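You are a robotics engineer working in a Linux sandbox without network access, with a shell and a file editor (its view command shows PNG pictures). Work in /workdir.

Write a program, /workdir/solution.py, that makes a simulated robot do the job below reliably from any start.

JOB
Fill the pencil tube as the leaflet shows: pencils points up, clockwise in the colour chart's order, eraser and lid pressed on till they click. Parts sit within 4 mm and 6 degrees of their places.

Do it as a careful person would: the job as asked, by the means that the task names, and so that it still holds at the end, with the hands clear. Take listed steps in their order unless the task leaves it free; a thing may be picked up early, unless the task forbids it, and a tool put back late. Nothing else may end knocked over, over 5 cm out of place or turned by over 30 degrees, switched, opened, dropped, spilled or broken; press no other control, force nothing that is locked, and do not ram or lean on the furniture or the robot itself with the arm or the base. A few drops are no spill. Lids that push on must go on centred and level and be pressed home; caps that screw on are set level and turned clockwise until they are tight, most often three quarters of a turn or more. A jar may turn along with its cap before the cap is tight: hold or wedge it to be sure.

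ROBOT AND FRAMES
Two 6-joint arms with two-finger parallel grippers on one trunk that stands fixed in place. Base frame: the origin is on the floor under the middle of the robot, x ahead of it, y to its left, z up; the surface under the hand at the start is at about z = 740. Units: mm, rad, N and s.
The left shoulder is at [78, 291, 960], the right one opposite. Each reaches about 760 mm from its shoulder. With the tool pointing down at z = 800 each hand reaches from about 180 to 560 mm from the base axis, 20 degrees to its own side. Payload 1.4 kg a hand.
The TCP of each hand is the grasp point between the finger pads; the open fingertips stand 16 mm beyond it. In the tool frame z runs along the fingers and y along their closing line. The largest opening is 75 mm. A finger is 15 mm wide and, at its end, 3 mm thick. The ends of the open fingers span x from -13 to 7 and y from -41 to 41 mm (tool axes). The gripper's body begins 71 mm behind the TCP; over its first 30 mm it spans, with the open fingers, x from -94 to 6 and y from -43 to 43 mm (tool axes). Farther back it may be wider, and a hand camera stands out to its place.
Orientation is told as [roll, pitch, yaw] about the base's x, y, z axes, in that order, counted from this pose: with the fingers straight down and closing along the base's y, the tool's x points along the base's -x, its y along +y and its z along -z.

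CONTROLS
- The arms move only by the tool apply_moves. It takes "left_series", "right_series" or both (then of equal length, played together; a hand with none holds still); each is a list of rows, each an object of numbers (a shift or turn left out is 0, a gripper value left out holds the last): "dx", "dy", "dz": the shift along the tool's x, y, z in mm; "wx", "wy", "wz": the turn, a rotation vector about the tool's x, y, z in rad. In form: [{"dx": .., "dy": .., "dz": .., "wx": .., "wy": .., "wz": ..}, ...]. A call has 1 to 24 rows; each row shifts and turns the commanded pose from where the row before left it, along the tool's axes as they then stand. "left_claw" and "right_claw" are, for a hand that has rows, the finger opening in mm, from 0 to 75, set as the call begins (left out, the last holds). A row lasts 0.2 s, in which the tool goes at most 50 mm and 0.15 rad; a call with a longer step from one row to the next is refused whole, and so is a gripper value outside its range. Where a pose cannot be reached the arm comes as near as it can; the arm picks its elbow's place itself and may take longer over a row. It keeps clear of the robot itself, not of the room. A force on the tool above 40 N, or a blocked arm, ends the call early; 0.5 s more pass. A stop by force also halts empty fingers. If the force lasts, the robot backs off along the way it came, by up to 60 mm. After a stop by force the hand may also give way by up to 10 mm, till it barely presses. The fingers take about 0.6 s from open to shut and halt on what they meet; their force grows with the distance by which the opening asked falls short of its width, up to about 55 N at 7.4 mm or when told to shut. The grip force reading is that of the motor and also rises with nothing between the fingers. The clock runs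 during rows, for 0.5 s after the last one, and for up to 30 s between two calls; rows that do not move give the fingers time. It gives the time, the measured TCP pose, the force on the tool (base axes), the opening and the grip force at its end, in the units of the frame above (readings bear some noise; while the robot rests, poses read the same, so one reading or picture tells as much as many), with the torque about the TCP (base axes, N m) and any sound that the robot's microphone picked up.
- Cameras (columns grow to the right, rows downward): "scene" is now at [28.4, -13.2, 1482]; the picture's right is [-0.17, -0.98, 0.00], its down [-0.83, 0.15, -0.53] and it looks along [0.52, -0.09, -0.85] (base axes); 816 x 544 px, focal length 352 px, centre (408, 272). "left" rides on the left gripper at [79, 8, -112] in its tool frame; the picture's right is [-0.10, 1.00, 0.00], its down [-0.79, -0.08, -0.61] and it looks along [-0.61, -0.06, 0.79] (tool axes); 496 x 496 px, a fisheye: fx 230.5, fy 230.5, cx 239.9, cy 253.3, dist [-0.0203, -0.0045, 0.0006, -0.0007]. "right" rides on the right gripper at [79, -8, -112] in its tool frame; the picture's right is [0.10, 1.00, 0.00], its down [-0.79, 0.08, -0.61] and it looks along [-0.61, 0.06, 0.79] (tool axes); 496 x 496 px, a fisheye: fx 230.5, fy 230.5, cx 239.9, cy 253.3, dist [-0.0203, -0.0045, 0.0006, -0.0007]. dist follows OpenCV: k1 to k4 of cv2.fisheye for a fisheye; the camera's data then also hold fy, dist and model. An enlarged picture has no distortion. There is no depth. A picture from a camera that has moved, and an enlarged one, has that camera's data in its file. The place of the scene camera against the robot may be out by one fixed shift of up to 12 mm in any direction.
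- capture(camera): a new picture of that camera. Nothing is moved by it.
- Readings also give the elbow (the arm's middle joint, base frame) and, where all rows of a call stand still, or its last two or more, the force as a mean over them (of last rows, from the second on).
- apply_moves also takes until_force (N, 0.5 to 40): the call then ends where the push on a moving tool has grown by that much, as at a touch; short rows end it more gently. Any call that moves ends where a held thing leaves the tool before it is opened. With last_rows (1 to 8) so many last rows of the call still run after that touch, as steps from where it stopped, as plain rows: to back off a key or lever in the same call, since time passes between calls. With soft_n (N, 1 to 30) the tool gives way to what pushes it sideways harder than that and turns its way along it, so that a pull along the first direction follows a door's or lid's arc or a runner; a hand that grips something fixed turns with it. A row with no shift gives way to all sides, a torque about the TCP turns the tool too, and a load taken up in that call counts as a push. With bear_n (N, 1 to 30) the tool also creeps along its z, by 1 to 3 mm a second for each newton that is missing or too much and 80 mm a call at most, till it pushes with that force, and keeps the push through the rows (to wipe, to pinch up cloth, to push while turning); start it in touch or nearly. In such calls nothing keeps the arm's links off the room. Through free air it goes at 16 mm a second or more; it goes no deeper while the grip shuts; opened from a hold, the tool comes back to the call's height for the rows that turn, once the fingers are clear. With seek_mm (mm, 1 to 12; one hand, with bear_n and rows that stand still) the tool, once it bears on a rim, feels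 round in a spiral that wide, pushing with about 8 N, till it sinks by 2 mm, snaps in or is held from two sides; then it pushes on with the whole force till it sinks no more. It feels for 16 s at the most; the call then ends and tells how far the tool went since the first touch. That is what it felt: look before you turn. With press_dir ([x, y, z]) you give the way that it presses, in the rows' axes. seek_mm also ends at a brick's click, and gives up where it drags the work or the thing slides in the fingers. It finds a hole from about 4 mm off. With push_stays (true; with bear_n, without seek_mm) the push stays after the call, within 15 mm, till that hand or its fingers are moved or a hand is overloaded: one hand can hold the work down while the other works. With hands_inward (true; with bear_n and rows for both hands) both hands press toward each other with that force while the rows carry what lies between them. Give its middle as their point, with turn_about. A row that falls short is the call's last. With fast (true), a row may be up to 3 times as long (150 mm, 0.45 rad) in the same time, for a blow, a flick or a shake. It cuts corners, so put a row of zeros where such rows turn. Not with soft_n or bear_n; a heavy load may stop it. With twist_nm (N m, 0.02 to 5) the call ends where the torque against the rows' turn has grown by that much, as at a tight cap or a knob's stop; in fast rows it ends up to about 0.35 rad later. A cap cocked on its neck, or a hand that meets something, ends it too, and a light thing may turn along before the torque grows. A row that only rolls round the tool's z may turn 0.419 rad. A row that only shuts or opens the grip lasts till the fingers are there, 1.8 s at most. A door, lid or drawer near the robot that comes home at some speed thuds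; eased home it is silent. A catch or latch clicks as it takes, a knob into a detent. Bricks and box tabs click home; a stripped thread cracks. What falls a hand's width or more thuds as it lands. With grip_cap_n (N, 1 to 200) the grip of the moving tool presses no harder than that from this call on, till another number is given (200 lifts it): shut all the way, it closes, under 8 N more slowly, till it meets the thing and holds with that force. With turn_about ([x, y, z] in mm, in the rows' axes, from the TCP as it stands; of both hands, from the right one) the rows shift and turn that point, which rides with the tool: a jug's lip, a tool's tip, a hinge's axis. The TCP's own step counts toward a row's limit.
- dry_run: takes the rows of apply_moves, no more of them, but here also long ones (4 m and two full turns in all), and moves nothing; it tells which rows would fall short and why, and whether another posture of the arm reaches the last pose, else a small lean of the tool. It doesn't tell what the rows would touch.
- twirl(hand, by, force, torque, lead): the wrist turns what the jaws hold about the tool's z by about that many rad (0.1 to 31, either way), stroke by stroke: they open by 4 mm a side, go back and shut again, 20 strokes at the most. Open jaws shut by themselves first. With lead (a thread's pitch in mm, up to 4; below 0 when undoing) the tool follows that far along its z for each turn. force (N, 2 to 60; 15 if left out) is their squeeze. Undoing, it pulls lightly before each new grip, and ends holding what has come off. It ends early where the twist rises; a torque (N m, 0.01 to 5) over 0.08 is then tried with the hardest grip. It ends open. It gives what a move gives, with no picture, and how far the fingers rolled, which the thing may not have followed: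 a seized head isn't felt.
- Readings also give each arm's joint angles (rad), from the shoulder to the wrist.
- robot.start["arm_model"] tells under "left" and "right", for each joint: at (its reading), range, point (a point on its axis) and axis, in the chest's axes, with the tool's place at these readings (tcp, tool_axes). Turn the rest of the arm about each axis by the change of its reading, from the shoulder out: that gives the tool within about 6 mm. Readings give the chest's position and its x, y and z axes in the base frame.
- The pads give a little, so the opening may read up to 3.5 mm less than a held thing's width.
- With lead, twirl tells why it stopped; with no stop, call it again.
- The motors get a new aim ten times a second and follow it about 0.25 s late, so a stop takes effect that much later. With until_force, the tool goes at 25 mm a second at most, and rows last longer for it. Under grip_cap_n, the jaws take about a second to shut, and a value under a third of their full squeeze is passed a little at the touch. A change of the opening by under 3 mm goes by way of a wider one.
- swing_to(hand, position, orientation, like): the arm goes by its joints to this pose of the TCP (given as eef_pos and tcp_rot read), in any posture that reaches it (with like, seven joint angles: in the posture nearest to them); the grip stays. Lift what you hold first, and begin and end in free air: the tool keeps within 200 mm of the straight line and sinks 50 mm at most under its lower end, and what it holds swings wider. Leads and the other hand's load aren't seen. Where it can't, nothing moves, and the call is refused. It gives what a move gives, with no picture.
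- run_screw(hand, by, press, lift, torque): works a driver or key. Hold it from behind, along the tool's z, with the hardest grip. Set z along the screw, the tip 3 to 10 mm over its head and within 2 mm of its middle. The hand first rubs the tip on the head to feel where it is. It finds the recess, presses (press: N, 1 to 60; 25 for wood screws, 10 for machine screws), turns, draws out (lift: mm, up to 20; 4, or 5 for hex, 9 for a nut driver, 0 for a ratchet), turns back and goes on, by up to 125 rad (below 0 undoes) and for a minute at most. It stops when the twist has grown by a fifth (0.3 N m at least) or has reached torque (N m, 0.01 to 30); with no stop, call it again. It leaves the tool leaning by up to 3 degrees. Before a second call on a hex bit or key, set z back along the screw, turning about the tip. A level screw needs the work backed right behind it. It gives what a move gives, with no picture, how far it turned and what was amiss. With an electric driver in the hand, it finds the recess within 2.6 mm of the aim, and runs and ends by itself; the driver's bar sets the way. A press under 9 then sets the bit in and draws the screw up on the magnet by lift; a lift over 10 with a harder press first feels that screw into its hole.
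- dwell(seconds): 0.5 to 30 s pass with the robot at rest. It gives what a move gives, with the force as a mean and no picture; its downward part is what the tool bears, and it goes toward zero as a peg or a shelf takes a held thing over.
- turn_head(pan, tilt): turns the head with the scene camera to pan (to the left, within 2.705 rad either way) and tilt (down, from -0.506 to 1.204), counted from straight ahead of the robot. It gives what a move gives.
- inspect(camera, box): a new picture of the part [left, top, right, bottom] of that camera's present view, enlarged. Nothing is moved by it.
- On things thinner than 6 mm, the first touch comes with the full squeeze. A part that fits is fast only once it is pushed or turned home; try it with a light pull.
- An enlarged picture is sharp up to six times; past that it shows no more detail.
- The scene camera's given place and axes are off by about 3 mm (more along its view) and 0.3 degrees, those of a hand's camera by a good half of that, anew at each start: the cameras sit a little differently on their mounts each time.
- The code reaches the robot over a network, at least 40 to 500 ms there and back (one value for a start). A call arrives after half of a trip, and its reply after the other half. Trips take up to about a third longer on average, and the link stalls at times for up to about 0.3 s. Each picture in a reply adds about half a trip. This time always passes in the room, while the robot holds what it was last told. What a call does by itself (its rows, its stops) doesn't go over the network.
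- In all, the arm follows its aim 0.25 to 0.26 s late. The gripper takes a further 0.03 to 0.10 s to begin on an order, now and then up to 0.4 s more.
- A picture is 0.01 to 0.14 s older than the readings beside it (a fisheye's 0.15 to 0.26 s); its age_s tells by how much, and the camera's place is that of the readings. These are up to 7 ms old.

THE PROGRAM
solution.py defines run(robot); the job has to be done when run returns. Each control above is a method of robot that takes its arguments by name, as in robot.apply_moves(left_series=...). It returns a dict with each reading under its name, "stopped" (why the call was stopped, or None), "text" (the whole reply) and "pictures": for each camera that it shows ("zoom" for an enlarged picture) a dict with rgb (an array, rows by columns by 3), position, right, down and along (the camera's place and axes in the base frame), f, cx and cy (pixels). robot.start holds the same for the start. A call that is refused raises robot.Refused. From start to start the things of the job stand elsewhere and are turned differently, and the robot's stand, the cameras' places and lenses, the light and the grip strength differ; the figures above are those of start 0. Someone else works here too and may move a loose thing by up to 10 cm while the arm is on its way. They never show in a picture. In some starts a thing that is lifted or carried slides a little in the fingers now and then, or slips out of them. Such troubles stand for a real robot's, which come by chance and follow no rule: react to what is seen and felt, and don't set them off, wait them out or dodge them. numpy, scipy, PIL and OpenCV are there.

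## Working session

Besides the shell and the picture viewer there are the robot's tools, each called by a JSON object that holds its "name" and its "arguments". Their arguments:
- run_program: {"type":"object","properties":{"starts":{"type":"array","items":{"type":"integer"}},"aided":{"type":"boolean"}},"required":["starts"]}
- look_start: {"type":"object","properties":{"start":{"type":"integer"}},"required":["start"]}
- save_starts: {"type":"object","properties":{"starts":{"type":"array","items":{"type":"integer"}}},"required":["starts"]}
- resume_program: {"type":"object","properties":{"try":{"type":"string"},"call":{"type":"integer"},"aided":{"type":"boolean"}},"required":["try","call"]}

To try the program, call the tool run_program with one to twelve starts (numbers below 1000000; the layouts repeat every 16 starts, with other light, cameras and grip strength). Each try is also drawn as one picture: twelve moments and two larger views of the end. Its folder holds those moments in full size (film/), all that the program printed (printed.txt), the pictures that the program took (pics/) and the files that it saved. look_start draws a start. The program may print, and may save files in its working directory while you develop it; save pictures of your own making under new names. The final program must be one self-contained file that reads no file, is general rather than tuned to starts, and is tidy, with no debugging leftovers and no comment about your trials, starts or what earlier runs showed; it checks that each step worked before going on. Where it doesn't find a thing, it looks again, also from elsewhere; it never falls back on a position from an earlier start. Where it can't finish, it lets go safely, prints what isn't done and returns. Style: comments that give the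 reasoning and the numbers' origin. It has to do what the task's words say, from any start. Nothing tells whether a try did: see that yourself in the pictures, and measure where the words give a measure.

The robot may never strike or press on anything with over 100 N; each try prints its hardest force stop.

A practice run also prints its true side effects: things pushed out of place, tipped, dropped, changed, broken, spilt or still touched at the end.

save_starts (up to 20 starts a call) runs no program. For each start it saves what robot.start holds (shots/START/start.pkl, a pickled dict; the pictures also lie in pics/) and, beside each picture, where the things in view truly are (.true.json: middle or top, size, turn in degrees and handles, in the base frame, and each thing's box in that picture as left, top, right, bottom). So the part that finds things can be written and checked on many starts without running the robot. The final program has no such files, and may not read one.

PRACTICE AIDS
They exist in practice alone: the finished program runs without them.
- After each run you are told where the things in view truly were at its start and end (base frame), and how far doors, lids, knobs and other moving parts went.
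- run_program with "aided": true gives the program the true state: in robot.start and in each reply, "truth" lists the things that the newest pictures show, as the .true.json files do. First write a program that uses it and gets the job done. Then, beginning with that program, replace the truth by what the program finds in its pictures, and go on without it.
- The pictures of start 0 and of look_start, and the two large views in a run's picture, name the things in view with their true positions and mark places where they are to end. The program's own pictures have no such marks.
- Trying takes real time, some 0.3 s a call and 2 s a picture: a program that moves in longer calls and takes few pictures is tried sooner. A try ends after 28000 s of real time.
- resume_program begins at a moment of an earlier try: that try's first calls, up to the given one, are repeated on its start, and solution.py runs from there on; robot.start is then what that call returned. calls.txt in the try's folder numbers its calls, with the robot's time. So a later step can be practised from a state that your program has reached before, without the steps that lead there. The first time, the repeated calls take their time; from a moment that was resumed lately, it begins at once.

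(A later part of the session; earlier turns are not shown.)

{"name": "run_program", "arguments": {"starts": [57,45,53,54,56,58,59,61,62,63,64,73], "aided": true}}

```text
start 57: the program ran to its end; ended at 903 s after 475 calls; force stops 0; side effects: none; picture: runs/025_start57/film.png
truly, at the start (base frame, mm): round stone holder middle [631.0, 131.0, 755.0], turned 139.0 degrees; short card tube middle [392.0, 103.0, 784.0], turned 44.0 degrees; red drawing pencil middle [437.0, 297.0, 761.0], turned -45.0 degrees; orange drawing pencil middle [505.0, 229.0, 761.0], turned -45.0 degrees; yellow drawing pencil middle [387.0, 348.0, 761.0], turned -45.0 degrees; green drawing pencil middle [471.0, 263.0, 761.0], turned -45.0 degrees; teal drawing pencil middle [539.0, 195.0, 761.0], turned -45.0 degrees; blue drawing pencil middle [420.0, 314.0, 761.0], turned -45.0 degrees; purple drawing pencil middle [488.0, 246.0, 761.0], turned -45.0 degrees; pink drawing pencil middle [403.0, 331.0, 761.0], turned -45.0 degrees; brown drawing pencil middle [522.0, 212.0, 761.0], turned -45.0 degrees; black drawing pencil middle [454.0, 280.0, 761.0], turned -45.0 degrees; tall clear lid middle [566.0, -28.0, 801.0], turned -57.0 degrees; pencil tray middle [463.0, 272.0, 750.0], turned -45.0 degrees; colour chart middle [669.0, 466.0, 864.0], turned -43.0 degrees
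truly, at the end (base frame, mm): round stone holder middle [632.0, 130.0, 755.0], turned 139.0 degrees; short card tube middle [694.0, 270.0, 784.0], turned 62.0 degrees; ten-hole insert middle [544.0, -37.0, 765.0], turned 95.0 degrees; red drawing pencil middle [438.0, 296.0, 761.0], turned -45.0 degrees; orange drawing pencil middle [506.0, 229.0, 761.0], turned -46.0 degrees; yellow drawing pencil middle [387.0, 347.0, 761.0], turned -45.0 degrees; green drawing pencil middle [472.0, 263.0, 761.0], turned -45.0 degrees; teal drawing pencil middle [432.0, 115.0, 743.0], turned 38.0 degrees; blue drawing pencil middle [421.0, 313.0, 761.0], turned -45.0 degrees; purple drawing pencil middle [489.0, 246.0, 761.0], turned -45.0 degrees; pink drawing pencil middle [404.0, 330.0, 761.0], turned -45.0 degrees; brown drawing pencil middle [449.0, 78.0, 743.0], turned 40.0 degrees; black drawing pencil middle [455.0, 280.0, 761.0], turned -45.0 degrees; round cap eraser middle [484.0, -42.0, 765.0], turned 95.0 degrees; tall clear lid middle [593.0, -143.0, 769.0], turned 8.0 degrees
326 eraser: the eraser does not go home on the insert
341 eraser: the insert is not where it was
353 eraser: the insert is not where it was
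365 eraser: the insert is not where it was
377 eraser: the insert is not where it was
389 eraser: the insert is not where it was
401 eraser: the insert is not where it was
413 eraser: the insert is not where it was
475 Not fitted: eraser, red, orange, yellow, green, teal, blue, purple, pink, brown, black, lid

start 45: the program ran to its end; ended at 1641 s after 1075 calls; force stops 0; side effects: none; picture: runs/025_start45/film.png
truly, at the start (base frame, mm): round stone holder middle [627.0, -152.0, 755.0], turned 5.0 degrees; short card tube middle [519.0, -206.0, 784.0], turned -5.0 degrees; ten-hole insert middle [345.0, -509.0, 796.0], turned -69.0 degrees; red drawing pencil middle [520.0, 101.0, 761.0], turned -90.0 degrees; orange drawing pencil middle [520.0, 5.0, 761.0], turned -90.0 degrees; yellow drawing pencil middle [520.0, 173.0, 761.0], turned -90.0 degrees; green drawing pencil middle [520.0, 53.0, 761.0], turned -90.0 degrees; teal drawing pencil middle [520.0, -43.0, 761.0], turned -90.0 degrees; blue drawing pencil middle [520.0, 125.0, 761.0], turned -90.0 degrees; purple drawing pencil middle [520.0, 29.0, 761.0], turned -90.0 degrees; pink drawing pencil middle [520.0, 149.0, 761.0], turned -90.0 degrees; brown drawing pencil middle [520.0, -19.0, 761.0], turned -90.0 degrees; black drawing pencil middle [520.0, 77.0, 761.0], turned -90.0 degrees; round cap eraser middle [510.0, -147.0, 752.0], turned -128.0 degrees; tall clear lid middle [532.0, -371.0, 807.0], turned -32.0 degrees; tube tray middle [516.0, -340.0, 747.0], turned -90.0 degrees
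truly, at the end (base frame, mm): round stone holder middle [627.0, -152.0, 755.0], turned 5.0 degrees; short card tube middle [628.0, -152.0, 794.0], turned 3.0 degrees; ten-hole insert middle [627.0, -152.0, 810.0], turned 21.0 degrees; red drawing pencil middle [610.0, -147.0, 844.0], turned -75.0 degrees; orange drawing pencil middle [616.0, -138.0, 844.0], turned -141.0 degrees; yellow drawing pencil middle [626.0, -135.0, 844.0], turned -106.0 degrees; green drawing pencil middle [637.0, -137.0, 844.0], turned -135.0 degrees; teal drawing pencil middle [644.0, -145.0, 844.0], turned -108.0 degrees; blue drawing pencil middle [644.0, -157.0, 844.0], turned -132.0 degrees; purple drawing pencil middle [638.0, -166.0, 844.0], turned -166.0 degrees; pink drawing pencil middle [628.0, -170.0, 844.0], turned -141.0 degrees; brown drawing pencil middle [618.0, -167.0, 844.0], turned -142.0 degrees; black drawing pencil middle [611.0, -158.0, 844.0], turned -129.0 degrees; round cap eraser middle [627.0, -152.0, 870.0], turned -109.0 degrees; tall clear lid middle [628.0, -152.0, 879.0], turned 26.0 degrees; teal t-shirt middle [524.0, -720.0, 775.0]
680 purple: the left arm was stopped: stopped in row 4 (left hand): the held thing left the tool; the commanded pose is now the measured one
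1075 The pencil tube is filled and closed.

start 53: the program ran to its end; ended at 1339 s after 1011 calls; force stops 0; side effects: none; picture: runs/025_start53/film.png
truly, at the start (base frame, mm): round stone holder middle [375.0, -151.0, 755.0], turned 81.0 degrees; short card tube middle [606.0, -151.0, 784.0], turned -153.0 degrees; ten-hole insert middle [350.0, -323.0, 796.0], turned -129.0 degrees; red drawing pencil middle [520.0, 101.0, 761.0], turned -90.0 degrees; orange drawing pencil middle [520.0, 5.0, 761.0], turned -90.0 degrees; yellow drawing pencil middle [520.0, 173.0, 761.0], turned -90.0 degrees; green drawing pencil middle [520.0, 53.0, 761.0], turned -90.0 degrees; teal drawing pencil middle [520.0, -43.0, 761.0], turned -90.0 degrees; blue drawing pencil middle [520.0, 125.0, 761.0], turned -90.0 degrees; purple drawing pencil middle [520.0, 29.0, 761.0], turned -90.0 degrees; pink drawing pencil middle [520.0, 149.0, 761.0], turned -90.0 degrees; brown drawing pencil middle [520.0, -19.0, 761.0], turned -90.0 degrees; black drawing pencil middle [520.0, 77.0, 761.0], turned -90.0 degrees; round cap eraser middle [570.0, -552.0, 752.0], turned 126.0 degrees; tall clear lid middle [652.0, -503.0, 801.0], turned -59.0 degrees; pencil tray middle [520.0, 65.0, 750.0], turned -90.0 degrees
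truly, at the end (base frame, mm): round stone holder middle [375.0, -151.0, 755.0], turned 81.0 degrees; short card tube middle [376.0, -150.0, 794.0], turned -121.0 degrees; ten-hole insert middle [376.0, -151.0, 810.0], turned -59.0 degrees; red drawing pencil middle [359.0, -155.0, 844.0], turned -128.0 degrees; orange drawing pencil middle [359.0, -144.0, 844.0], turned -102.0 degrees; yellow drawing pencil middle [367.0, -135.0, 844.0], turned -98.0 degrees; green drawing pencil middle [377.0, -133.0, 844.0], turned -130.0 degrees; teal drawing pencil middle [387.0, -137.0, 844.0], turned -113.0 degrees; blue drawing pencil middle [393.0, -147.0, 844.0], turned -101.0 degrees; purple drawing pencil middle [392.0, -158.0, 844.0], turned -136.0 degrees; pink drawing pencil middle [385.0, -166.0, 844.0], turned -106.0 degrees; brown drawing pencil middle [374.0, -168.0, 844.0], turned -135.0 degrees; black drawing pencil middle [364.0, -164.0, 844.0], turned -113.0 degrees; round cap eraser middle [376.0, -151.0, 870.0], turned -119.0 degrees; tall clear lid middle [376.0, -150.0, 879.0], turned 3.0 degrees; teal t-shirt middle [524.0, -720.0, 775.0]
1011 The pencil tube is filled and closed.

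start 54: the program ran to its end; ended at 1399 s after 972 calls; force stops 0; side effects: none; picture: runs/025_start54/film.png
truly, at the start (base frame, mm): round stone holder middle [503.0, -148.0, 755.0], turned -88.0 degrees; short card tube middle [637.0, -201.0, 784.0], turned 144.0 degrees; ten-hole insert middle [650.0, -385.0, 796.0], turned 148.0 degrees; red drawing pencil middle [520.0, 101.0, 761.0], turned -90.0 degrees; orange drawing pencil middle [520.0, 5.0, 761.0], turned -90.0 degrees; yellow drawing pencil middle [520.0, 173.0, 761.0], turned -90.0 degrees; green drawing pencil middle [520.0, 53.0, 761.0], turned -90.0 degrees; teal drawing pencil middle [520.0, -43.0, 761.0], turned -90.0 degrees; blue drawing pencil middle [520.0, 125.0, 761.0], turned -90.0 degrees; purple drawing pencil middle [520.0, 29.0, 761.0], turned -90.0 degrees; pink drawing pencil middle [520.0, 149.0, 761.0], turned -90.0 degrees; brown drawing pencil middle [520.0, -19.0, 761.0], turned -90.0 degrees; black drawing pencil middle [520.0, 77.0, 761.0], turned -90.0 degrees; round cap eraser middle [493.0, -423.0, 758.0], turned -108.0 degrees; tall clear lid middle [485.0, -294.0, 807.0], turned 88.0 degrees; tube tray middle [515.0, -340.0, 747.0], turned -90.0 degrees
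truly, at the end (base frame, mm): round stone holder middle [503.0, -148.0, 755.0], turned -88.0 degrees; short card tube middle [504.0, -147.0, 794.0], turned -164.0 degrees; ten-hole insert middle [504.0, -148.0, 810.0], turned -163.0 degrees; red drawing pencil middle [487.0, -142.0, 844.0], turned -113.0 degrees; orange drawing pencil middle [494.0, -133.0, 844.0], turned -98.0 degrees; yellow drawing pencil middle [504.0, -130.0, 844.0], turned -121.0 degrees; green drawing pencil middle [515.0, -133.0, 844.0], turned -103.0 degrees; teal drawing pencil middle [521.0, -143.0, 844.0], turned -142.0 degrees; blue drawing pencil middle [520.0, -154.0, 844.0], turned -112.0 degrees; purple drawing pencil middle [514.0, -162.0, 844.0], turned -104.0 degrees; pink drawing pencil middle [504.0, -165.0, 844.0], turned -113.0 degrees; brown drawing pencil middle [494.0, -162.0, 844.0], turned -138.0 degrees; black drawing pencil middle [487.0, -153.0, 844.0], turned -132.0 degrees; round cap eraser middle [504.0, -148.0, 870.0], turned -30.0 degrees; tall clear lid middle [504.0, -147.0, 879.0], turned 123.0 degrees; teal t-shirt middle [524.0, -720.0, 775.0]
972 The pencil tube is filled and closed.

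start 56: the program ran to its end; ended at 1672 s after 992 calls; force stops 0; side effects: none; picture: runs/025_start56/film.png
truly, at the start (base frame, mm): round stone holder middle [525.0, -153.0, 755.0], turned -93.0 degrees; short card tube middle [569.0, -305.0, 790.0], turned -108.0 degrees; ten-hole insert middle [358.0, -390.0, 796.0], turned -7.0 degrees; red drawing pencil middle [532.0, 104.0, 761.0], turned -85.0 degrees; orange drawing pencil middle [541.0, 8.0, 761.0], turned -85.0 degrees; yellow drawing pencil middle [525.0, 175.0, 761.0], turned -85.0 degrees; green drawing pencil middle [536.0, 56.0, 761.0], turned -85.0 degrees; teal drawing pencil middle [545.0, -40.0, 761.0], turned -85.0 degrees; blue drawing pencil middle [530.0, 127.0, 761.0], turned -85.0 degrees; purple drawing pencil middle [538.0, 32.0, 761.0], turned -85.0 degrees; pink drawing pencil middle [527.0, 151.0, 761.0], turned -85.0 degrees; brown drawing pencil middle [543.0, -16.0, 761.0], turned -85.0 degrees; black drawing pencil middle [534.0, 80.0, 761.0], turned -85.0 degrees; round cap eraser middle [625.0, -531.0, 752.0], turned 32.0 degrees; tall clear lid middle [401.0, -142.0, 801.0], turned -31.0 degrees; tube tray middle [515.0, -340.0, 747.0], turned -90.0 degrees
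truly, at the end (base frame, mm): round stone holder middle [525.0, -153.0, 755.0], turned -93.0 degrees; short card tube middle [526.0, -152.0, 794.0], turned -37.0 degrees; ten-hole insert middle [526.0, -152.0, 810.0], turned 55.0 degrees; red drawing pencil middle [508.0, -158.0, 844.0], turned -79.0 degrees; orange drawing pencil middle [508.0, -147.0, 844.0], turned -68.0 degrees; yellow drawing pencil middle [514.0, -138.0, 844.0], turned -89.0 degrees; green drawing pencil middle [525.0, -134.0, 844.0], turned -108.0 degrees; teal drawing pencil middle [536.0, -138.0, 844.0], turned -97.0 degrees; blue drawing pencil middle [543.0, -147.0, 844.0], turned -87.0 degrees; purple drawing pencil middle [543.0, -157.0, 844.0], turned -101.0 degrees; pink drawing pencil middle [537.0, -167.0, 844.0], turned -73.0 degrees; brown drawing pencil middle [526.0, -170.0, 844.0], turned -113.0 degrees; black drawing pencil middle [515.0, -167.0, 844.0], turned -103.0 degrees; round cap eraser middle [526.0, -152.0, 870.0], turned 111.0 degrees; tall clear lid middle [526.0, -152.0, 879.0], turned -14.0 degrees; teal t-shirt middle [524.0, -720.0, 775.0]
992 The pencil tube is filled and closed.

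start 58: the program ran to its end; ended at 1328 s after 997 calls; force stops 0; side effects: none; picture: runs/025_start58/film.png
truly, at the start (base frame, mm): round stone holder middle [525.0, -152.0, 755.0], turned -86.0 degrees; short card tube middle [384.0, -123.0, 784.0], turned -180.0 degrees; ten-hole insert middle [525.0, -390.0, 802.0], turned -107.0 degrees; red drawing pencil middle [528.0, 99.0, 761.0], turned -90.0 degrees; orange drawing pencil middle [528.0, 3.0, 761.0], turned -90.0 degrees; yellow drawing pencil middle [528.0, 171.0, 761.0], turned -90.0 degrees; green drawing pencil middle [528.0, 51.0, 761.0], turned -90.0 degrees; teal drawing pencil middle [528.0, -45.0, 761.0], turned -90.0 degrees; blue drawing pencil middle [528.0, 123.0, 761.0], turned -90.0 degrees; purple drawing pencil middle [528.0, 27.0, 761.0], turned -90.0 degrees; pink drawing pencil middle [528.0, 147.0, 761.0], turned -90.0 degrees; brown drawing pencil middle [528.0, -21.0, 761.0], turned -90.0 degrees; black drawing pencil middle [528.0, 75.0, 761.0], turned -90.0 degrees; round cap eraser middle [440.0, -369.0, 758.0], turned -158.0 degrees; tall clear lid middle [645.0, -165.0, 801.0], turned 12.0 degrees; pencil tray middle [529.0, 63.0, 750.0], turned -90.0 degrees
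truly, at the end (base frame, mm): round stone holder middle [525.0, -152.0, 755.0], turned -86.0 degrees; short card tube middle [526.0, -152.0, 794.0], turned -160.0 degrees; ten-hole insert middle [526.0, -152.0, 810.0], turned -47.0 degrees; red drawing pencil middle [508.0, -148.0, 844.0], turned -69.0 degrees; orange drawing pencil middle [514.0, -139.0, 844.0], turned -126.0 degrees; yellow drawing pencil middle [523.0, -134.0, 844.0], turned -90.0 degrees; green drawing pencil middle [534.0, -136.0, 844.0], turned -97.0 degrees; teal drawing pencil middle [542.0, -144.0, 844.0], turned -101.0 degrees; blue drawing pencil middle [544.0, -155.0, 844.0], turned 162.0 degrees; purple drawing pencil middle [537.0, -165.0, 844.0], turned -125.0 degrees; pink drawing pencil middle [528.0, -169.0, 844.0], turned -147.0 degrees; brown drawing pencil middle [518.0, -167.0, 844.0], turned -139.0 degrees; black drawing pencil middle [509.0, -159.0, 844.0], turned -142.0 degrees; round cap eraser middle [526.0, -152.0, 870.0], turned -106.0 degrees; tall clear lid middle [526.0, -152.0, 879.0], turned 5.0 degrees; teal t-shirt middle [524.0, -720.0, 775.0]
997 The pencil tube is filled and closed.

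start 59: the program ran to its end; ended at 1586 s after 975 calls; force stops 0; side effects: none; picture: runs/025_start59/film.png
truly, at the start (base frame, mm): round stone holder middle [516.0, -101.0, 755.0], turned 92.0 degrees; short card tube middle [534.0, -219.0, 790.0], turned 43.0 degrees; ten-hole insert middle [370.0, -318.0, 796.0], turned 13.0 degrees; red drawing pencil middle [537.0, 154.0, 761.0], turned -82.0 degrees; orange drawing pencil middle [551.0, 59.0, 761.0], turned -82.0 degrees; yellow drawing pencil middle [527.0, 226.0, 761.0], turned -82.0 degrees; green drawing pencil middle [544.0, 107.0, 761.0], turned -82.0 degrees; teal drawing pencil middle [558.0, 12.0, 761.0], turned -82.0 degrees; blue drawing pencil middle [534.0, 178.0, 761.0], turned -82.0 degrees; purple drawing pencil middle [548.0, 83.0, 761.0], turned -82.0 degrees; pink drawing pencil middle [530.0, 202.0, 761.0], turned -82.0 degrees; brown drawing pencil middle [555.0, 36.0, 761.0], turned -82.0 degrees; black drawing pencil middle [541.0, 131.0, 761.0], turned -82.0 degrees; round cap eraser middle [603.0, -162.0, 752.0], turned -163.0 degrees; tall clear lid middle [640.0, -312.0, 801.0], turned -114.0 degrees; pencil tray middle [543.0, 119.0, 750.0], turned -82.0 degrees
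truly, at the end (base frame, mm): round stone holder middle [517.0, -101.0, 755.0], turned 92.0 degrees; short card tube middle [517.0, -101.0, 794.0], turned 81.0 degrees; ten-hole insert middle [517.0, -101.0, 810.0], turned 65.0 degrees; red drawing pencil middle [499.0, -99.0, 844.0], turned -91.0 degrees; orange drawing pencil middle [504.0, -89.0, 844.0], turned -84.0 degrees; yellow drawing pencil middle [513.0, -83.0, 844.0], turned -98.0 degrees; green drawing pencil middle [524.0, -85.0, 844.0], turned -121.0 degrees; teal drawing pencil middle [532.0, -92.0, 844.0], turned -96.0 degrees; blue drawing pencil middle [535.0, -103.0, 844.0], turned -102.0 degrees; purple drawing pencil middle [530.0, -113.0, 844.0], turned -89.0 degrees; pink drawing pencil middle [521.0, -120.0, 844.0], turned -98.0 degrees; brown drawing pencil middle [509.0, -118.0, 844.0], turned -112.0 degrees; black drawing pencil middle [502.0, -110.0, 844.0], turned -128.0 degrees; round cap eraser middle [517.0, -101.0, 870.0], turned -155.0 degrees; tall clear lid middle [517.0, -101.0, 879.0], turned -65.0 degrees; teal t-shirt middle [524.0, -670.0, 775.0]
975 The pencil tube is filled and closed.

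start 61: the program ran to its end; ended at 1418 s after 957 calls; force stops 0; side effects: none; picture: runs/025_start61/film.png
truly, at the start (base frame, mm): round stone holder middle [627.0, -152.0, 755.0], turned 5.0 degrees; short card tube middle [519.0, -206.0, 784.0], turned -5.0 degrees; ten-hole insert middle [345.0, -509.0, 796.0], turned -69.0 degrees; red drawing pencil middle [520.0, 101.0, 761.0], turned -90.0 degrees; orange drawing pencil middle [520.0, 5.0, 761.0], turned -90.0 degrees; yellow drawing pencil middle [520.0, 173.0, 761.0], turned -90.0 degrees; green drawing pencil middle [520.0, 53.0, 761.0], turned -90.0 degrees; teal drawing pencil middle [520.0, -43.0, 761.0], turned -90.0 degrees; blue drawing pencil middle [520.0, 125.0, 761.0], turned -90.0 degrees; purple drawing pencil middle [520.0, 29.0, 761.0], turned -90.0 degrees; pink drawing pencil middle [520.0, 149.0, 761.0], turned -90.0 degrees; brown drawing pencil middle [520.0, -19.0, 761.0], turned -90.0 degrees; black drawing pencil middle [520.0, 77.0, 761.0], turned -90.0 degrees; round cap eraser middle [510.0, -147.0, 752.0], turned -128.0 degrees; tall clear lid middle [532.0, -371.0, 807.0], turned -32.0 degrees; pencil tray middle [520.0, 65.0, 750.0], turned -90.0 degrees
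truly, at the end (base frame, mm): round stone holder middle [627.0, -152.0, 755.0], turned 5.0 degrees; short card tube middle [628.0, -152.0, 794.0], turned 4.0 degrees; ten-hole insert middle [628.0, -152.0, 810.0], turned 11.0 degrees; red drawing pencil middle [610.0, -155.0, 844.0], turned -92.0 degrees; orange drawing pencil middle [612.0, -145.0, 844.0], turned -109.0 degrees; yellow drawing pencil middle [619.0, -137.0, 844.0], turned -106.0 degrees; green drawing pencil middle [630.0, -135.0, 844.0], turned -107.0 degrees; teal drawing pencil middle [640.0, -139.0, 844.0], turned -124.0 degrees; blue drawing pencil middle [646.0, -149.0, 844.0], turned -95.0 degrees; purple drawing pencil middle [644.0, -160.0, 844.0], turned -109.0 degrees; pink drawing pencil middle [636.0, -168.0, 844.0], turned -103.0 degrees; brown drawing pencil middle [625.0, -170.0, 844.0], turned -138.0 degrees; black drawing pencil middle [616.0, -165.0, 844.0], turned -150.0 degrees; round cap eraser middle [628.0, -152.0, 870.0], turned -101.0 degrees; tall clear lid middle [628.0, -152.0, 879.0], turned 32.0 degrees; teal t-shirt middle [524.0, -720.0, 775.0]
957 The pencil tube is filled and closed.

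start 62: the program ran to its end; ended at 1643 s after 959 calls; force stops 0; side effects: none; picture: runs/025_start62/film.png
truly, at the start (base frame, mm): round stone holder middle [557.0, -150.0, 755.0], turned -83.0 degrees; short card tube middle [320.0, -299.0, 784.0], turned 123.0 degrees; ten-hole insert middle [600.0, -533.0, 796.0], turned 19.0 degrees; red drawing pencil middle [520.0, 101.0, 761.0], turned -90.0 degrees; orange drawing pencil middle [520.0, 5.0, 761.0], turned -90.0 degrees; yellow drawing pencil middle [520.0, 173.0, 761.0], turned -90.0 degrees; green drawing pencil middle [520.0, 53.0, 761.0], turned -90.0 degrees; teal drawing pencil middle [520.0, -43.0, 761.0], turned -90.0 degrees; blue drawing pencil middle [520.0, 125.0, 761.0], turned -90.0 degrees; purple drawing pencil middle [520.0, 29.0, 761.0], turned -90.0 degrees; pink drawing pencil middle [520.0, 149.0, 761.0], turned -90.0 degrees; brown drawing pencil middle [520.0, -19.0, 761.0], turned -90.0 degrees; black drawing pencil middle [520.0, 77.0, 761.0], turned -90.0 degrees; round cap eraser middle [400.0, -125.0, 752.0], turned -104.0 degrees; tall clear lid middle [456.0, -390.0, 807.0], turned -99.0 degrees; pencil tray middle [520.0, 65.0, 750.0], turned -90.0 degrees
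truly, at the end (base frame, mm): round stone holder middle [557.0, -150.0, 755.0], turned -83.0 degrees; short card tube middle [558.0, -150.0, 794.0], turned -118.0 degrees; ten-hole insert middle [558.0, -150.0, 810.0], turned 93.0 degrees; red drawing pencil middle [541.0, -145.0, 844.0], turned -139.0 degrees; orange drawing pencil middle [547.0, -136.0, 844.0], turned -129.0 degrees; yellow drawing pencil middle [557.0, -132.0, 844.0], turned -127.0 degrees; green drawing pencil middle [568.0, -135.0, 844.0], turned -138.0 degrees; teal drawing pencil middle [575.0, -144.0, 844.0], turned -141.0 degrees; blue drawing pencil middle [575.0, -154.0, 844.0], turned -142.0 degrees; purple drawing pencil middle [569.0, -164.0, 844.0], turned -137.0 degrees; pink drawing pencil middle [559.0, -168.0, 844.0], turned -133.0 degrees; brown drawing pencil middle [548.0, -165.0, 844.0], turned -127.0 degrees; black drawing pencil middle [542.0, -156.0, 844.0], turned -128.0 degrees; round cap eraser middle [558.0, -150.0, 870.0], turned -92.0 degrees; tall clear lid middle [558.0, -150.0, 879.0], turned -52.0 degrees; teal t-shirt middle [524.0, -720.0, 775.0]
959 The pencil tube is filled and closed.

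start 63: the program ran to its end; ended at 1268 s after 969 calls; force stops 0; side effects: none; picture: runs/025_start63/film.png
truly, at the start (base frame, mm): round stone holder middle [505.0, -148.0, 755.0], turned -90.0 degrees; short card tube middle [315.0, -288.0, 784.0], turned -63.0 degrees; ten-hole insert middle [507.0, -340.0, 802.0], turned -171.0 degrees; red drawing pencil middle [544.0, 100.0, 761.0], turned -95.0 degrees; orange drawing pencil middle [536.0, 4.0, 761.0], turned -95.0 degrees; yellow drawing pencil middle [551.0, 172.0, 761.0], turned -95.0 degrees; green drawing pencil middle [540.0, 52.0, 761.0], turned -95.0 degrees; teal drawing pencil middle [531.0, -43.0, 761.0], turned -95.0 degrees; blue drawing pencil middle [546.0, 124.0, 761.0], turned -95.0 degrees; purple drawing pencil middle [538.0, 28.0, 761.0], turned -95.0 degrees; pink drawing pencil middle [548.0, 148.0, 761.0], turned -95.0 degrees; brown drawing pencil middle [533.0, -20.0, 761.0], turned -95.0 degrees; black drawing pencil middle [542.0, 76.0, 761.0], turned -95.0 degrees; round cap eraser middle [411.0, -411.0, 752.0], turned -47.0 degrees; tall clear lid middle [645.0, -267.0, 801.0], turned 102.0 degrees; pencil tray middle [541.0, 64.0, 750.0], turned -95.0 degrees
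truly, at the end (base frame, mm): round stone holder middle [505.0, -148.0, 755.0], turned -90.0 degrees; short card tube middle [505.0, -148.0, 794.0], turned -58.0 degrees; ten-hole insert middle [505.0, -148.0, 810.0], turned -129.0 degrees; red drawing pencil middle [487.0, -153.0, 844.0], turned -128.0 degrees; orange drawing pencil middle [489.0, -142.0, 844.0], turned -102.0 degrees; yellow drawing pencil middle [496.0, -133.0, 844.0], turned -101.0 degrees; green drawing pencil middle [506.0, -130.0, 844.0], turned -106.0 degrees; teal drawing pencil middle [516.0, -134.0, 844.0], turned -133.0 degrees; blue drawing pencil middle [522.0, -143.0, 844.0], turned -115.0 degrees; purple drawing pencil middle [522.0, -154.0, 844.0], turned -136.0 degrees; pink drawing pencil middle [515.0, -163.0, 844.0], turned -103.0 degrees; brown drawing pencil middle [504.0, -166.0, 844.0], turned -116.0 degrees; black drawing pencil middle [494.0, -162.0, 844.0], turned -111.0 degrees; round cap eraser middle [505.0, -148.0, 870.0], turned 14.0 degrees; tall clear lid middle [505.0, -148.0, 879.0], turned 150.0 degrees; teal t-shirt middle [524.0, -720.0, 775.0]
969 The pencil tube is filled and closed.

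start 64: the program ran to its end; ended at 1213 s after 936 calls; force stops 0; side effects: none; picture: runs/025_start64/film.png
truly, at the start (base frame, mm): round stone holder middle [500.0, -155.0, 755.0], turned -93.0 degrees; short card tube middle [336.0, -186.0, 784.0], turned -6.0 degrees; ten-hole insert middle [665.0, -321.0, 796.0], turned 175.0 degrees; red drawing pencil middle [519.0, 103.0, 761.0], turned -89.0 degrees; orange drawing pencil middle [521.0, 7.0, 761.0], turned -89.0 degrees; yellow drawing pencil middle [519.0, 175.0, 761.0], turned -89.0 degrees; green drawing pencil middle [520.0, 55.0, 761.0], turned -89.0 degrees; teal drawing pencil middle [521.0, -41.0, 761.0], turned -89.0 degrees; blue drawing pencil middle [519.0, 127.0, 761.0], turned -89.0 degrees; purple drawing pencil middle [520.0, 31.0, 761.0], turned -89.0 degrees; pink drawing pencil middle [519.0, 151.0, 761.0], turned -89.0 degrees; brown drawing pencil middle [521.0, -17.0, 761.0], turned -89.0 degrees; black drawing pencil middle [520.0, 79.0, 761.0], turned -89.0 degrees; round cap eraser middle [642.0, -141.0, 752.0], turned 79.0 degrees; tall clear lid middle [569.0, -530.0, 801.0], turned -104.0 degrees; tube tray middle [515.0, -340.0, 747.0], turned -90.0 degrees
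truly, at the end (base frame, mm): round stone holder middle [501.0, -155.0, 755.0], turned -93.0 degrees; short card tube middle [501.0, -155.0, 794.0], turned -14.0 degrees; ten-hole insert middle [501.0, -155.0, 810.0], turned -136.0 degrees; red drawing pencil middle [484.0, -158.0, 844.0], turned -79.0 degrees; orange drawing pencil middle [485.0, -147.0, 844.0], turned -105.0 degrees; yellow drawing pencil middle [494.0, -139.0, 844.0], turned -102.0 degrees; green drawing pencil middle [504.0, -138.0, 844.0], turned -124.0 degrees; teal drawing pencil middle [514.0, -143.0, 844.0], turned -104.0 degrees; blue drawing pencil middle [519.0, -153.0, 844.0], turned -104.0 degrees; purple drawing pencil middle [516.0, -164.0, 844.0], turned -127.0 degrees; pink drawing pencil middle [509.0, -171.0, 844.0], turned -104.0 degrees; brown drawing pencil middle [499.0, -173.0, 844.0], turned -112.0 degrees; black drawing pencil middle [488.0, -168.0, 844.0], turned -133.0 degrees; round cap eraser middle [501.0, -155.0, 870.0], turned 71.0 degrees; tall clear lid middle [501.0, -155.0, 879.0], turned -32.0 degrees; teal t-shirt middle [524.0, -720.0, 775.0]
936 The pencil tube is filled and closed.

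start 73: the program ran to its end; ended at 1729 s after 1130 calls; force stops 0; side effects: none; picture: runs/025_start73/film.png
truly, at the start (base frame, mm): round stone holder middle [631.0, 131.0, 755.0], turned 139.0 degrees; short card tube middle [392.0, 103.0, 784.0], turned 44.0 degrees; ten-hole insert middle [704.0, -21.0, 802.0], turned 179.0 degrees; red drawing pencil middle [437.0, 297.0, 761.0], turned -45.0 degrees; orange drawing pencil middle [505.0, 229.0, 761.0], turned -45.0 degrees; yellow drawing pencil middle [387.0, 348.0, 761.0], turned -45.0 degrees; green drawing pencil middle [471.0, 263.0, 761.0], turned -45.0 degrees; teal drawing pencil middle [539.0, 195.0, 761.0], turned -45.0 degrees; blue drawing pencil middle [420.0, 314.0, 761.0], turned -45.0 degrees; purple drawing pencil middle [488.0, 246.0, 761.0], turned -45.0 degrees; pink drawing pencil middle [403.0, 331.0, 761.0], turned -45.0 degrees; brown drawing pencil middle [522.0, 212.0, 761.0], turned -45.0 degrees; black drawing pencil middle [454.0, 280.0, 761.0], turned -45.0 degrees; round cap eraser middle [632.0, -125.0, 752.0], turned -163.0 degrees; tall clear lid middle [566.0, -28.0, 801.0], turned -57.0 degrees; pencil tray middle [463.0, 272.0, 750.0], turned -45.0 degrees
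truly, at the end (base frame, mm): round stone holder middle [631.0, 131.0, 755.0], turned 139.0 degrees; short card tube middle [630.0, 131.0, 794.0], turned 19.0 degrees; ten-hole insert middle [630.0, 131.0, 810.0], turned 167.0 degrees; red drawing pencil middle [617.0, 145.0, 844.0], turned -69.0 degrees; orange drawing pencil middle [629.0, 148.0, 844.0], turned -74.0 degrees; yellow drawing pencil middle [639.0, 146.0, 844.0], turned -80.0 degrees; green drawing pencil middle [647.0, 138.0, 844.0], turned -72.0 degrees; teal drawing pencil middle [647.0, 127.0, 844.0], turned -81.0 degrees; blue drawing pencil middle [641.0, 117.0, 844.0], turned -79.0 degrees; purple drawing pencil middle [632.0, 113.0, 844.0], turned -87.0 degrees; pink drawing pencil middle [621.0, 115.0, 844.0], turned -84.0 degrees; brown drawing pencil middle [613.0, 124.0, 844.0], turned -74.0 degrees; black drawing pencil middle [429.0, 1.0, 743.0], turned -90.0 degrees; round cap eraser middle [630.0, 131.0, 870.0], turned -166.0 degrees; tall clear lid middle [566.0, -28.0, 801.0], turned -57.0 degrees
1107 black: no hand reaches the black
1110 black: no hand reaches the black
1113 black: no hand reaches the black
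1116 black: no hand reaches the black
1119 black: no hand reaches the black
1122 black: no hand reaches the black
1125 black: no hand reaches the black
1128 black: no hand reaches the black
1130 Not fitted: black, lid
```

```bash
cd /workdir/runs; grep -v " s[lr] " 025_start57/log.txt | cut -c1-170 | sed -n '28,150p'
```

```text
42 TRAVEL left t=114.4 to [619.9 150.2 838.4] room 0.65 w55.6 
43 LOOK left f473 tube:q0.96/121 d1.0 | [-6.   1.8 45.1] lean [ 21 -13] sd [2.4 4.2 4.1] T[  0 -20  -4]
44 LOOK left f798 tube:q0.99/34 d0.1 holder:q0.86/42 d7.7 | [-5.6 -4.9 42.2] lean [23 -8] sd [0.6 0.6 0.4] T[  0 -14  -1]
49 == insert -0.5648349499920591
50 LOOK left f794 tube:q0.90/32 d1.1 holder:q0.87/40 d1.4 | [ 0.7  0.1 35.1] lean [-9  0] sd [0.4 0.3 0.4] T[ -1 -13   0]
51 LOOK scene f1881 tube:q0.91/34 d0.6 holder:q0.80/95 d0.2 | [ 0.5  0.4 35.5] lean [-11   1] sd [0.3 0.2 0.4] T[  0 -14  -1]
57 == sink -0.5648349499920591
65 == release
67 CLAW left (75,) w74.5 grip 0.1 F[-1.3  0.   1.2] 
70 LOOK left f428 tube:q0.82/142 d1.1 holder:q0.80/88 d1.8 | [-0.1  0.5 10.5] lean [-2  1] sd [0.5 0.4 0.4] T[  1 -14  -1]
71 TRAVEL left t=158.1 to [ 245.2  545.3 1048.9] room 0.74 w74.5 
73 LOOK scene f1881 tube:q0.92/137 d0.2 holder:q0.80/91 d0.2 | [-0.2  0.6 10.5] lean [-1  0] sd [0.5 0.3 0.4] T[  1 -14  -1]
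73 == fit insert
74 LOOK scene f1874 insert:q0.88/179 d0.7  T[ -7 -13   5]
74 == take insert 32
75 TRAVEL left t=168.0 to [635.1  56.8 901.8] room 1.13 w32.5 
76 LOOK left f522 insert:q0.85/186 d5.3  T[ -5 -14   3]
79 LOOK left f458 insert:q0.85/114 d2.4  T[ -5 -14   3]
81 LOOK left f420 insert:q0.86/98 d1.5  T[ -5 -14   2]
84 LOOK left f392 insert:q0.90/82 d1.3  T[ -5 -14   2]
85 CLAW left (0, 25) w11.5 grip 21.9 F[-11.1   4.7   2.2] 
87 == approach -0.8638955696376174
88 TRAVEL left t=191.4 to [627.5 149.2 957.1] room 0.83 w11.5 
89 LOOK left f298 insert:q0.77/69 d1.5 | [ -2.4   0.6 109. ] lean [ 30 -15] sd [2.1 2.5 2. ] T[ -2 -16   2]
90 LOOK left f368 insert:q0.65/27 d0.1 tube:q0.79/90 d4.1 holder:hid | [ -3.8  -1.8 111.9] lean [ 34 -15] sd [0.5 0.7 0.3] T[ -1 -13   0]
93 == insert -0.8638955696376174
94 LOOK left f452 insert:q0.73/28 d0.5 tube:q0.87/82 d0.8 holder:hid | [-1.3 -0.9 93. ] lean [2 7] sd [0.5 0.6 0.4] T[  0 -13   0]
95 LOOK scene f1881 insert:q0.92/77 d0.7 tube:q0.95/100 d0.1 holder:q0.79/91 d0.1 | [-1.3 -0.5 93.5] lean [-4 16] sd [0.4 0.3 0.3] T[  0 -14  -1]
101 == sink -0.8638955696376174
106 LOOK left f623 insert:q0.97/12 d0.1 tube:q0.74/60 d2.5 holder:hid | [ 0.2 -0.6 65.3] lean [10 -4] sd [0.6 0.7 0.8] T[ -2 -14  -1]
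111 LOOK left f770 insert:q0.90/26 d0.2 tube:q0.82/54 d0.8 holder:hid | [ 0.7 -0.8 40.3] lean [-5 -6] sd [0.7 0.7 0.3] T[ -2 -13  -1]
117 LOOK left f897 insert:q0.90/35 d0.3 tube:q0.78/44 d0.7 holder:hid | [ 0.8 -1.2 18.8] lean [-4  4] sd [0.8 0.8 0.3] T[ -1 -13   0]
121 LOOK left f894 insert:q0.89/35 d0.1 tube:q0.87/46 d0.7 holder:hid | [ 0.4 -0.4 16.5] lean [-2 -2] sd [0.8 0.9 0.3] T[  0 -13   0]
122 == release
124 CLAW left (32,) w32.2 grip 0.1 F[1.3 0.4 0.4] 
128 LOOK left f359 insert:q0.75/36 d0.4 tube:q0.90/120 d1.2 | [ 0.  -0.1  3.3] lean [1 0] sd [0.7 0.7 0.3] T[  1 -15   0]
129 TRAVEL left t=253.8 to [ 246.9  542.  1053.6] room 0.74 w32.2 
131 LOOK scene f1874 insert:q0.88/104 d0.6 tube:q0.90/134 d0.7 | [ 0.4 -0.1  3.5] lean [ 2 -1] sd [0.6 0.5 0.2] T[  0 -14   0]
131 == fit eraser
132 LOOK scene f1881 eraser:q0.88/34 d1.1  T[  0 -14  -1]
132 == take eraser 40
133 TRAVEL right t=264.1 to [ 584.8 -121.1  866.6] room 0.90 w40.0 
134 LOOK right f629 eraser:q0.91/34 d13.1  T[ -1 -13  -1]
137 LOOK right f1850 eraser:q0.90/34 d1.2  T[ -1 -13  -1]
139 LOOK right f1850 eraser:q0.95/34 d0.5  T[ -1 -13  -1]
143 LOOK right f1850 eraser:q0.84/36 d1.0  T[ -1 -13  -1]
144 CLAW right (0, 40) w16.2 grip 40.5 F[-1.  -0.7  1.8] 
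146 == set_down
147 TRAVEL right t=290.4 to [ 254.1 -529.9 1058.5] room 0.74 w16.2 
149 LOOK right f1342 eraser:q0.93/15 d1.5 | [-354.  -693.2  288.2] lean [-88  92] sd [8.3 6.8 8.1] T[-4 -2 -3]
151 TRAVEL right t=321.9 to [374.8  -5.3 792.8] room 1.09 w16.2 
157 CLAW right (40,) w39.6 grip 0.0 F[-2.2 -2.9  4.1] 
161 TRAVEL right t=344.2 to [ 255.5 -533.3 1055.8] room 0.74 w40.1 
163 LOOK scene f1874 eraser:q0.91/34 d2.5  T[  1 -11   0]
163 == take eraser 40
164 TRAVEL left t=356.2 to [348.3  40.3 860.2] room 0.72 w40.3 
165 LOOK left f1650 eraser:q0.98/34 d3.8  T[  0 -11   2]
168 LOOK left f1850 eraser:q0.90/34 d1.3  T[  0 -11   2]
170 LOOK left f1850 eraser:q0.82/36 d0.5  T[  0 -11   2]
172 LOOK left f1850 eraser:q0.59/34 d0.5  T[  0 -11   2]
175 CLAW left (0, 40) w16.0 grip 40.2 F[-0.5  0.7  2.3] 
176 == approach -0.8648862988122781
177 TRAVEL left t=379.4 to [626.2 155.6 909.5] room 0.63 w16.0 
178 LOOK left f1388 eraser:q1.00/18 d1.3 | [ -1.8   7.3 136.2] lean [  9 -12] sd [2.1 2.8 1.8] T[  2 -12   0]
179 LOOK left f666 eraser:q1.00/18 d0.1 insert:q0.85/98 d0.4 tube:q0.77/92 d3.1 | [ -0.9  10.1 136.3] lean [  6 -15] sd [0.9 0.6 0.3] T[  1 -15   0]
181 == insert -0.8648862988122781
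182 LOOK left f738 eraser:q1.00/17 d0.0 insert:q0.86/96 d0.3 tube:q0.76/91 d0.8 | [  0.4   0.9 120.5] lean [-6  4] sd [0.8 0.5 0.3] T[  1 -15  -1]
183 LOOK scene f1874 eraser:hid insert:q0.83/93 d0.2 tube:q0.87/131 d0.2 | [  0.4   0.8 120.5] lean [-6  3] sd [0.8 0.5 0.3] T[  1 -15  -1]
187 == sink -0.8648862988122781
192 LOOK left f824 eraser:q0.94/18 d0.0 insert:q0.87/82 d0.3 tube:q0.75/88 d1.1 | [  0.2  -0.2 110.5] lean [-6  5] sd [0.8 0.5 0.3] T[  1 -15  -1]
198 LOOK left f903 eraser:q0.91/18 d0.1 insert:q0.87/61 d0.3 tube:q0.81/85 d0.3 | [ -0.6   1.  104.4] lean [-2  0] sd [0.8 0.5 0.3] T[  1 -15  -1]
201 LOOK left f911 eraser:q0.96/18 d0.6 insert:q0.81/61 d0.2 tube:q0.76/85 d0.8 | [ -0.7   1.1 104.4] lean [-2  1] sd [0.8 0.5 0.3] T[  1 -15   0]
203 LOOK left f921 eraser:q0.92/18 d0.5 insert:q0.84/62 d0.3 tube:q0.75/85 d1.7 | [ -0.8   1.5 104.7] lean [-2  4] sd [0.8 0.5 0.3] T[  2 -16  -1]
205 LOOK left f922 eraser:q0.97/18 d0.4 insert:q0.85/63 d0.2 tube:q0.76/85 d2.4 | [ -0.7   1.5 104.6] lean [ 1 -2] sd [0.8 0.5 0.3] T[  1 -16   0]
207 LOOK left f922 eraser:q0.87/18 d0.2 insert:q0.82/63 d0.5 tube:q0.58/85 d1.1 | [ -0.6   1.3 104.4] lean [2 3] sd [0.9 0.5 0.3] T[  2 -16   0]
209 LOOK left f974 eraser:q0.97/19 d0.2 insert:q0.48/61 d2.3 tube:q0.33/77 d3.5 | [-3.2  1.  99.8] lean [23 -6] sd [1.4 1.6 0.9] T[  4 -15   5]
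210 LOOK left f868 eraser:q0.97/19 d0.3 insert:q0.49/62 d2.3 tube:q0.28/85 d3.5 | [-3.1  0.7 99.6] lean [ 27 -12] sd [1.6 1.7 0.9] T[  4 -15   5]
211 LOOK scene f1874 eraser:hid insert:q0.89/51 d0.4 tube:q0.88/111 d0.6 | [-3.9  0.5 99.4] lean [ 22 -12] sd [1.4 1.5 0.9] T[  4 -14   5]
212 STOPPED stopped in row 3 (left hand): the arm was blocked; the commanded pose is now the measured one
222 LOOK left f746 eraser:q0.93/19 d0.1 insert:q0.38/88 d0.3 tube:q0.70/102 d4.6 | [ -0.8   0.6 114. ] lean [ 5 -2] sd [1.  0.7 0.5] T[  2 -15   0]
223 LOOK scene f1874 eraser:hid insert:q0.44/77 d0.1 tube:q0.85/123 d0.3 | [ -0.7   0.6 114. ] lean [ 5 -2] sd [1.  0.7 0.5] T[  2 -15   0]
228 == sink -0.8648862988122781
233 LOOK left f901 eraser:q0.98/19 d0.1 insert:q0.85/61 d0.7 tube:q0.74/85 d1.3 | [ -0.7   1.  104.4] lean [ 0 -5] sd [0.9 0.5 0.3] T[  2 -16   0]
238 LOOK left f911 eraser:q0.93/19 d0.2 insert:q0.85/63 d0.4 tube:q0.75/85 d0.8 | [ -0.6   1.  104.3] lean [ 0 -3] sd [0.9 0.5 0.3] T[  3 -15   0]
241 LOOK left f931 eraser:q0.88/19 d0.1 insert:q0.81/61 d1.8 tube:q0.43/80 d1.4 | [ -0.    0.1 103.6] lean [ 8 -3] sd [0.9 0.5 0.3] T[  3 -14   1]
243 LOOK left f911 eraser:q0.93/19 d0.0 insert:q0.85/61 d0.4 tube:q0.71/85 d1.7 | [ -0.5   0.9 104.2] lean [ 5 -7] sd [0.9 0.5 0.3] T[  2 -14   0]
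245 LOOK left f951 eraser:q0.93/19 d0.0 insert:q0.48/56 d0.8 tube:q0.38/85 d0.6 | [ -1.    1.5 101.1] lean [11 -2] sd [1.1 1.5 0.5] T[  3 -14   3]
246 LOOK left f857 eraser:q0.98/19 d0.1 insert:q0.43/56 d0.7 tube:q0.35/94 d0.5 | [ -0.8   1.4 101.1] lean [13 -4] sd [1.5 1.6 0.5] T[  3 -15   3]
247 LOOK scene f1881 eraser:hid insert:q0.88/54 d0.6 tube:q0.93/111 d0.6 | [ -1.8   0.7 100.8] lean [ 7 -6] sd [1.2 1.4 0.5] T[  3 -14   3]
249 LOOK left f951 eraser:q0.93/19 d0.1 insert:q0.52/58 d1.7 tube:q0.45/82 d1.5 | [ -1.1   2.2 100.2] lean [11 -5] sd [1.  0.6 0.4] T[  2 -15   3]
251 LOOK left f1028 eraser:q0.93/19 d0.1 insert:q0.49/55 d1.6 tube:q0.37/80 d1.5 | [-2.7  2.5 97.7] lean [12 -8] sd [1.2 1.  0.6] T[  3 -16   6]
252 LOOK left f919 eraser:q0.98/19 d0.1 insert:q0.42/55 d1.5 tube:q0.36/89 d1.9 | [-2.6  2.5 97.7] lean [12 -8] sd [1.5 1.3 0.6] T[  3 -15   6]
253 LOOK scene f1881 eraser:hid insert:q0.87/48 d0.3 tube:q0.93/109 d0.2 | [-2.3  2.1 97.6] lean [14 -9] sd [1.2 1.  0.6] T[  3 -15   6]
254 STOPPED stopped in row 3 (left hand): the arm was blocked; the commanded pose is now the measured one
259 LOOK left f777 eraser:q0.98/19 d0.1 insert:q0.34/85 d0.2 tube:q0.67/93 d1.9 | [ -1.3   1.3 113.6] lean [3 1] sd [1.  0.7 0.5] T[  1 -14  -1]
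260 LOOK scene f1874 eraser:hid insert:q0.50/72 d0.5 tube:q0.88/123 d0.2 | [ -0.8   1.1 113.7] lean [ 6 -1] sd [1.  0.7 0.5] T[  1 -14  -1]
262 == sink -0.8648862988122781
268 LOOK left f892 eraser:q0.97/19 d0.1 insert:q0.84/65 d0.8 tube:q0.75/85 d0.6 | [ -0.4   0.6 104.1] lean [ 5 -5] sd [0.9 0.5 0.3] T[  2 -14  -1]
271 LOOK left f911 eraser:q0.98/19 d0.0 insert:q0.83/64 d0.4 tube:q0.73/84 d1.0 | [ -0.3   0.3 103.9] lean [ 7 -7] sd [0.9 0.5 0.3] T[  2 -14   0]
273 LOOK left f911 eraser:q0.98/19 d0.0 insert:q0.83/64 d0.4 tube:q0.74/84 d1.2 | [ -0.4   0.6 104. ] lean [10 -9] sd [0.9 0.5 0.3] T[  2 -14   0]
275 LOOK left f942 eraser:q0.93/19 d0.1 insert:q0.84/62 d0.3 tube:q0.77/79 d2.9 | [ -0.7   1.  104.3] lean [ 3 -6] sd [0.9 0.5 0.3] T[  1 -14  -1]
277 LOOK left f940 eraser:q0.99/12 d0.1 insert:q0.54/55 d2.4 tube:q0.46/79 d2.0 | [  1.2  -1.7 102.4] lean [13 14] sd [1.  0.6 0.3] T[  2 -12   2]
278 STOPPED stopped in row 2 (left hand): the arm was blocked; the commanded pose is now the measured one
284 LOOK left f745 eraser:q0.82/19 d0.1 insert:q0.43/74 d0.3 tube:q0.73/105 d4.8 | [  0.3   0.2 112.6] lean [ 4 -3] sd [1.  0.8 0.4] T[  2 -14   0]
285 LOOK scene f1874 eraser:hid insert:q0.47/74 d0.1 tube:q0.92/117 d0.2 | [  0.3   0.2 112.6] lean [ 4 -3] sd [1.  0.8 0.4] T[  1 -14  -1]
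285 == sink -0.8648862988122781
290 LOOK left f910 eraser:q0.97/19 d0.0 insert:q0.86/60 d0.7 tube:q0.75/82 d2.2 | [ -0.5   0.9 104.5] lean [ 1 -4] sd [0.9 0.6 0.3] T[  1 -14  -1]
293 LOOK left f911 eraser:q0.96/19 d0.1 insert:q0.85/59 d0.2 tube:q0.74/82 d0.6 | [ -0.6   0.9 104.4] lean [ 1 -4] sd [0.9 0.6 0.3] T[  1 -14  -1]
295 LOOK left f931 eraser:q0.96/19 d0.3 insert:q0.81/51 d1.1 tube:q0.52/80 d1.3 | [ -0.1   0.3 103.7] lean [10 -1] sd [1.  0.6 0.3] T[  1 -14   1]
297 LOOK left f921 eraser:q0.93/19 d0.1 insert:q0.88/51 d0.4 tube:q0.52/82 d1.1 | [ -0.4   0.8 104.1] lean [ 9 -7] sd [1.  0.6 0.3] T[  1 -14   1]
299 LOOK left f963 eraser:q0.92/19 d0.1 insert:q0.54/48 d2.0 tube:q0.38/73 d3.0 | [ -1.1   2.  102.1] lean [ 6 -1] sd [1.1 0.7 0.4] T[  2 -15   3]
300 STOPPED stopped in row 2 (left hand): the arm was blocked; the commanded pose is now the measured one
308 LOOK left f750 eraser:q0.92/19 d0.1 insert:q0.43/71 d0.2 tube:q0.60/95 d2.8 | [  0.5  -0.1 114.7] lean [-5 -4] sd [1.1 0.8 0.4] T[  0 -16   0]
309 LOOK scene f1874 eraser:hid insert:q0.56/72 d0.2 tube:q0.73/119 d0.4 | [  0.3   0.2 114.7] lean [-6 -1] sd [0.9 0.6 0.4] T[  0 -15   0]
309 == sink -0.8648862988122781
315 LOOK left f891 eraser:q0.93/19 d0.2 insert:q0.85/53 d1.2 tube:q0.74/83 d1.3 | [ -0.6   1.3 104.6] lean [-3  2] sd [0.9 0.6 0.3] T[  1 -14   0]
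317 LOOK left f909 eraser:q0.94/21 d0.1 insert:q0.85/52 d0.2 tube:q0.73/80 d0.9 | [ -0.6   1.4 104.5] lean [ 5 -3] sd [1.  0.6 0.3] T[  2 -14   1]
319 LOOK left f939 eraser:q0.94/20 d0.1 insert:q0.87/50 d0.4 tube:q0.65/76 d1.7 | [ -0.4   1.2 104.2] lean [8 0] sd [1.  0.6 0.3] T[  2 -13   0]
321 LOOK left f938 eraser:q0.98/20 d0.2 insert:q0.73/46 d1.6 tube:q0.43/76 d1.8 | [  0.4  -0.2 103.8] lean [14  8] sd [1.1 0.6 0.3] T[  2 -14   1]
322 STOPPED stopped in row 2 (left hand): the arm was blocked; the commanded pose is now the measured one
326 PRINT eraser: the eraser does not go home on the insert
326 == recover
327 CLAW left (0, 40) w16.0 grip 39.6 F[-6.1  0.3 -2.7]  [stops so far: 5]
```

View /workdir/runs/025_start57/film.png

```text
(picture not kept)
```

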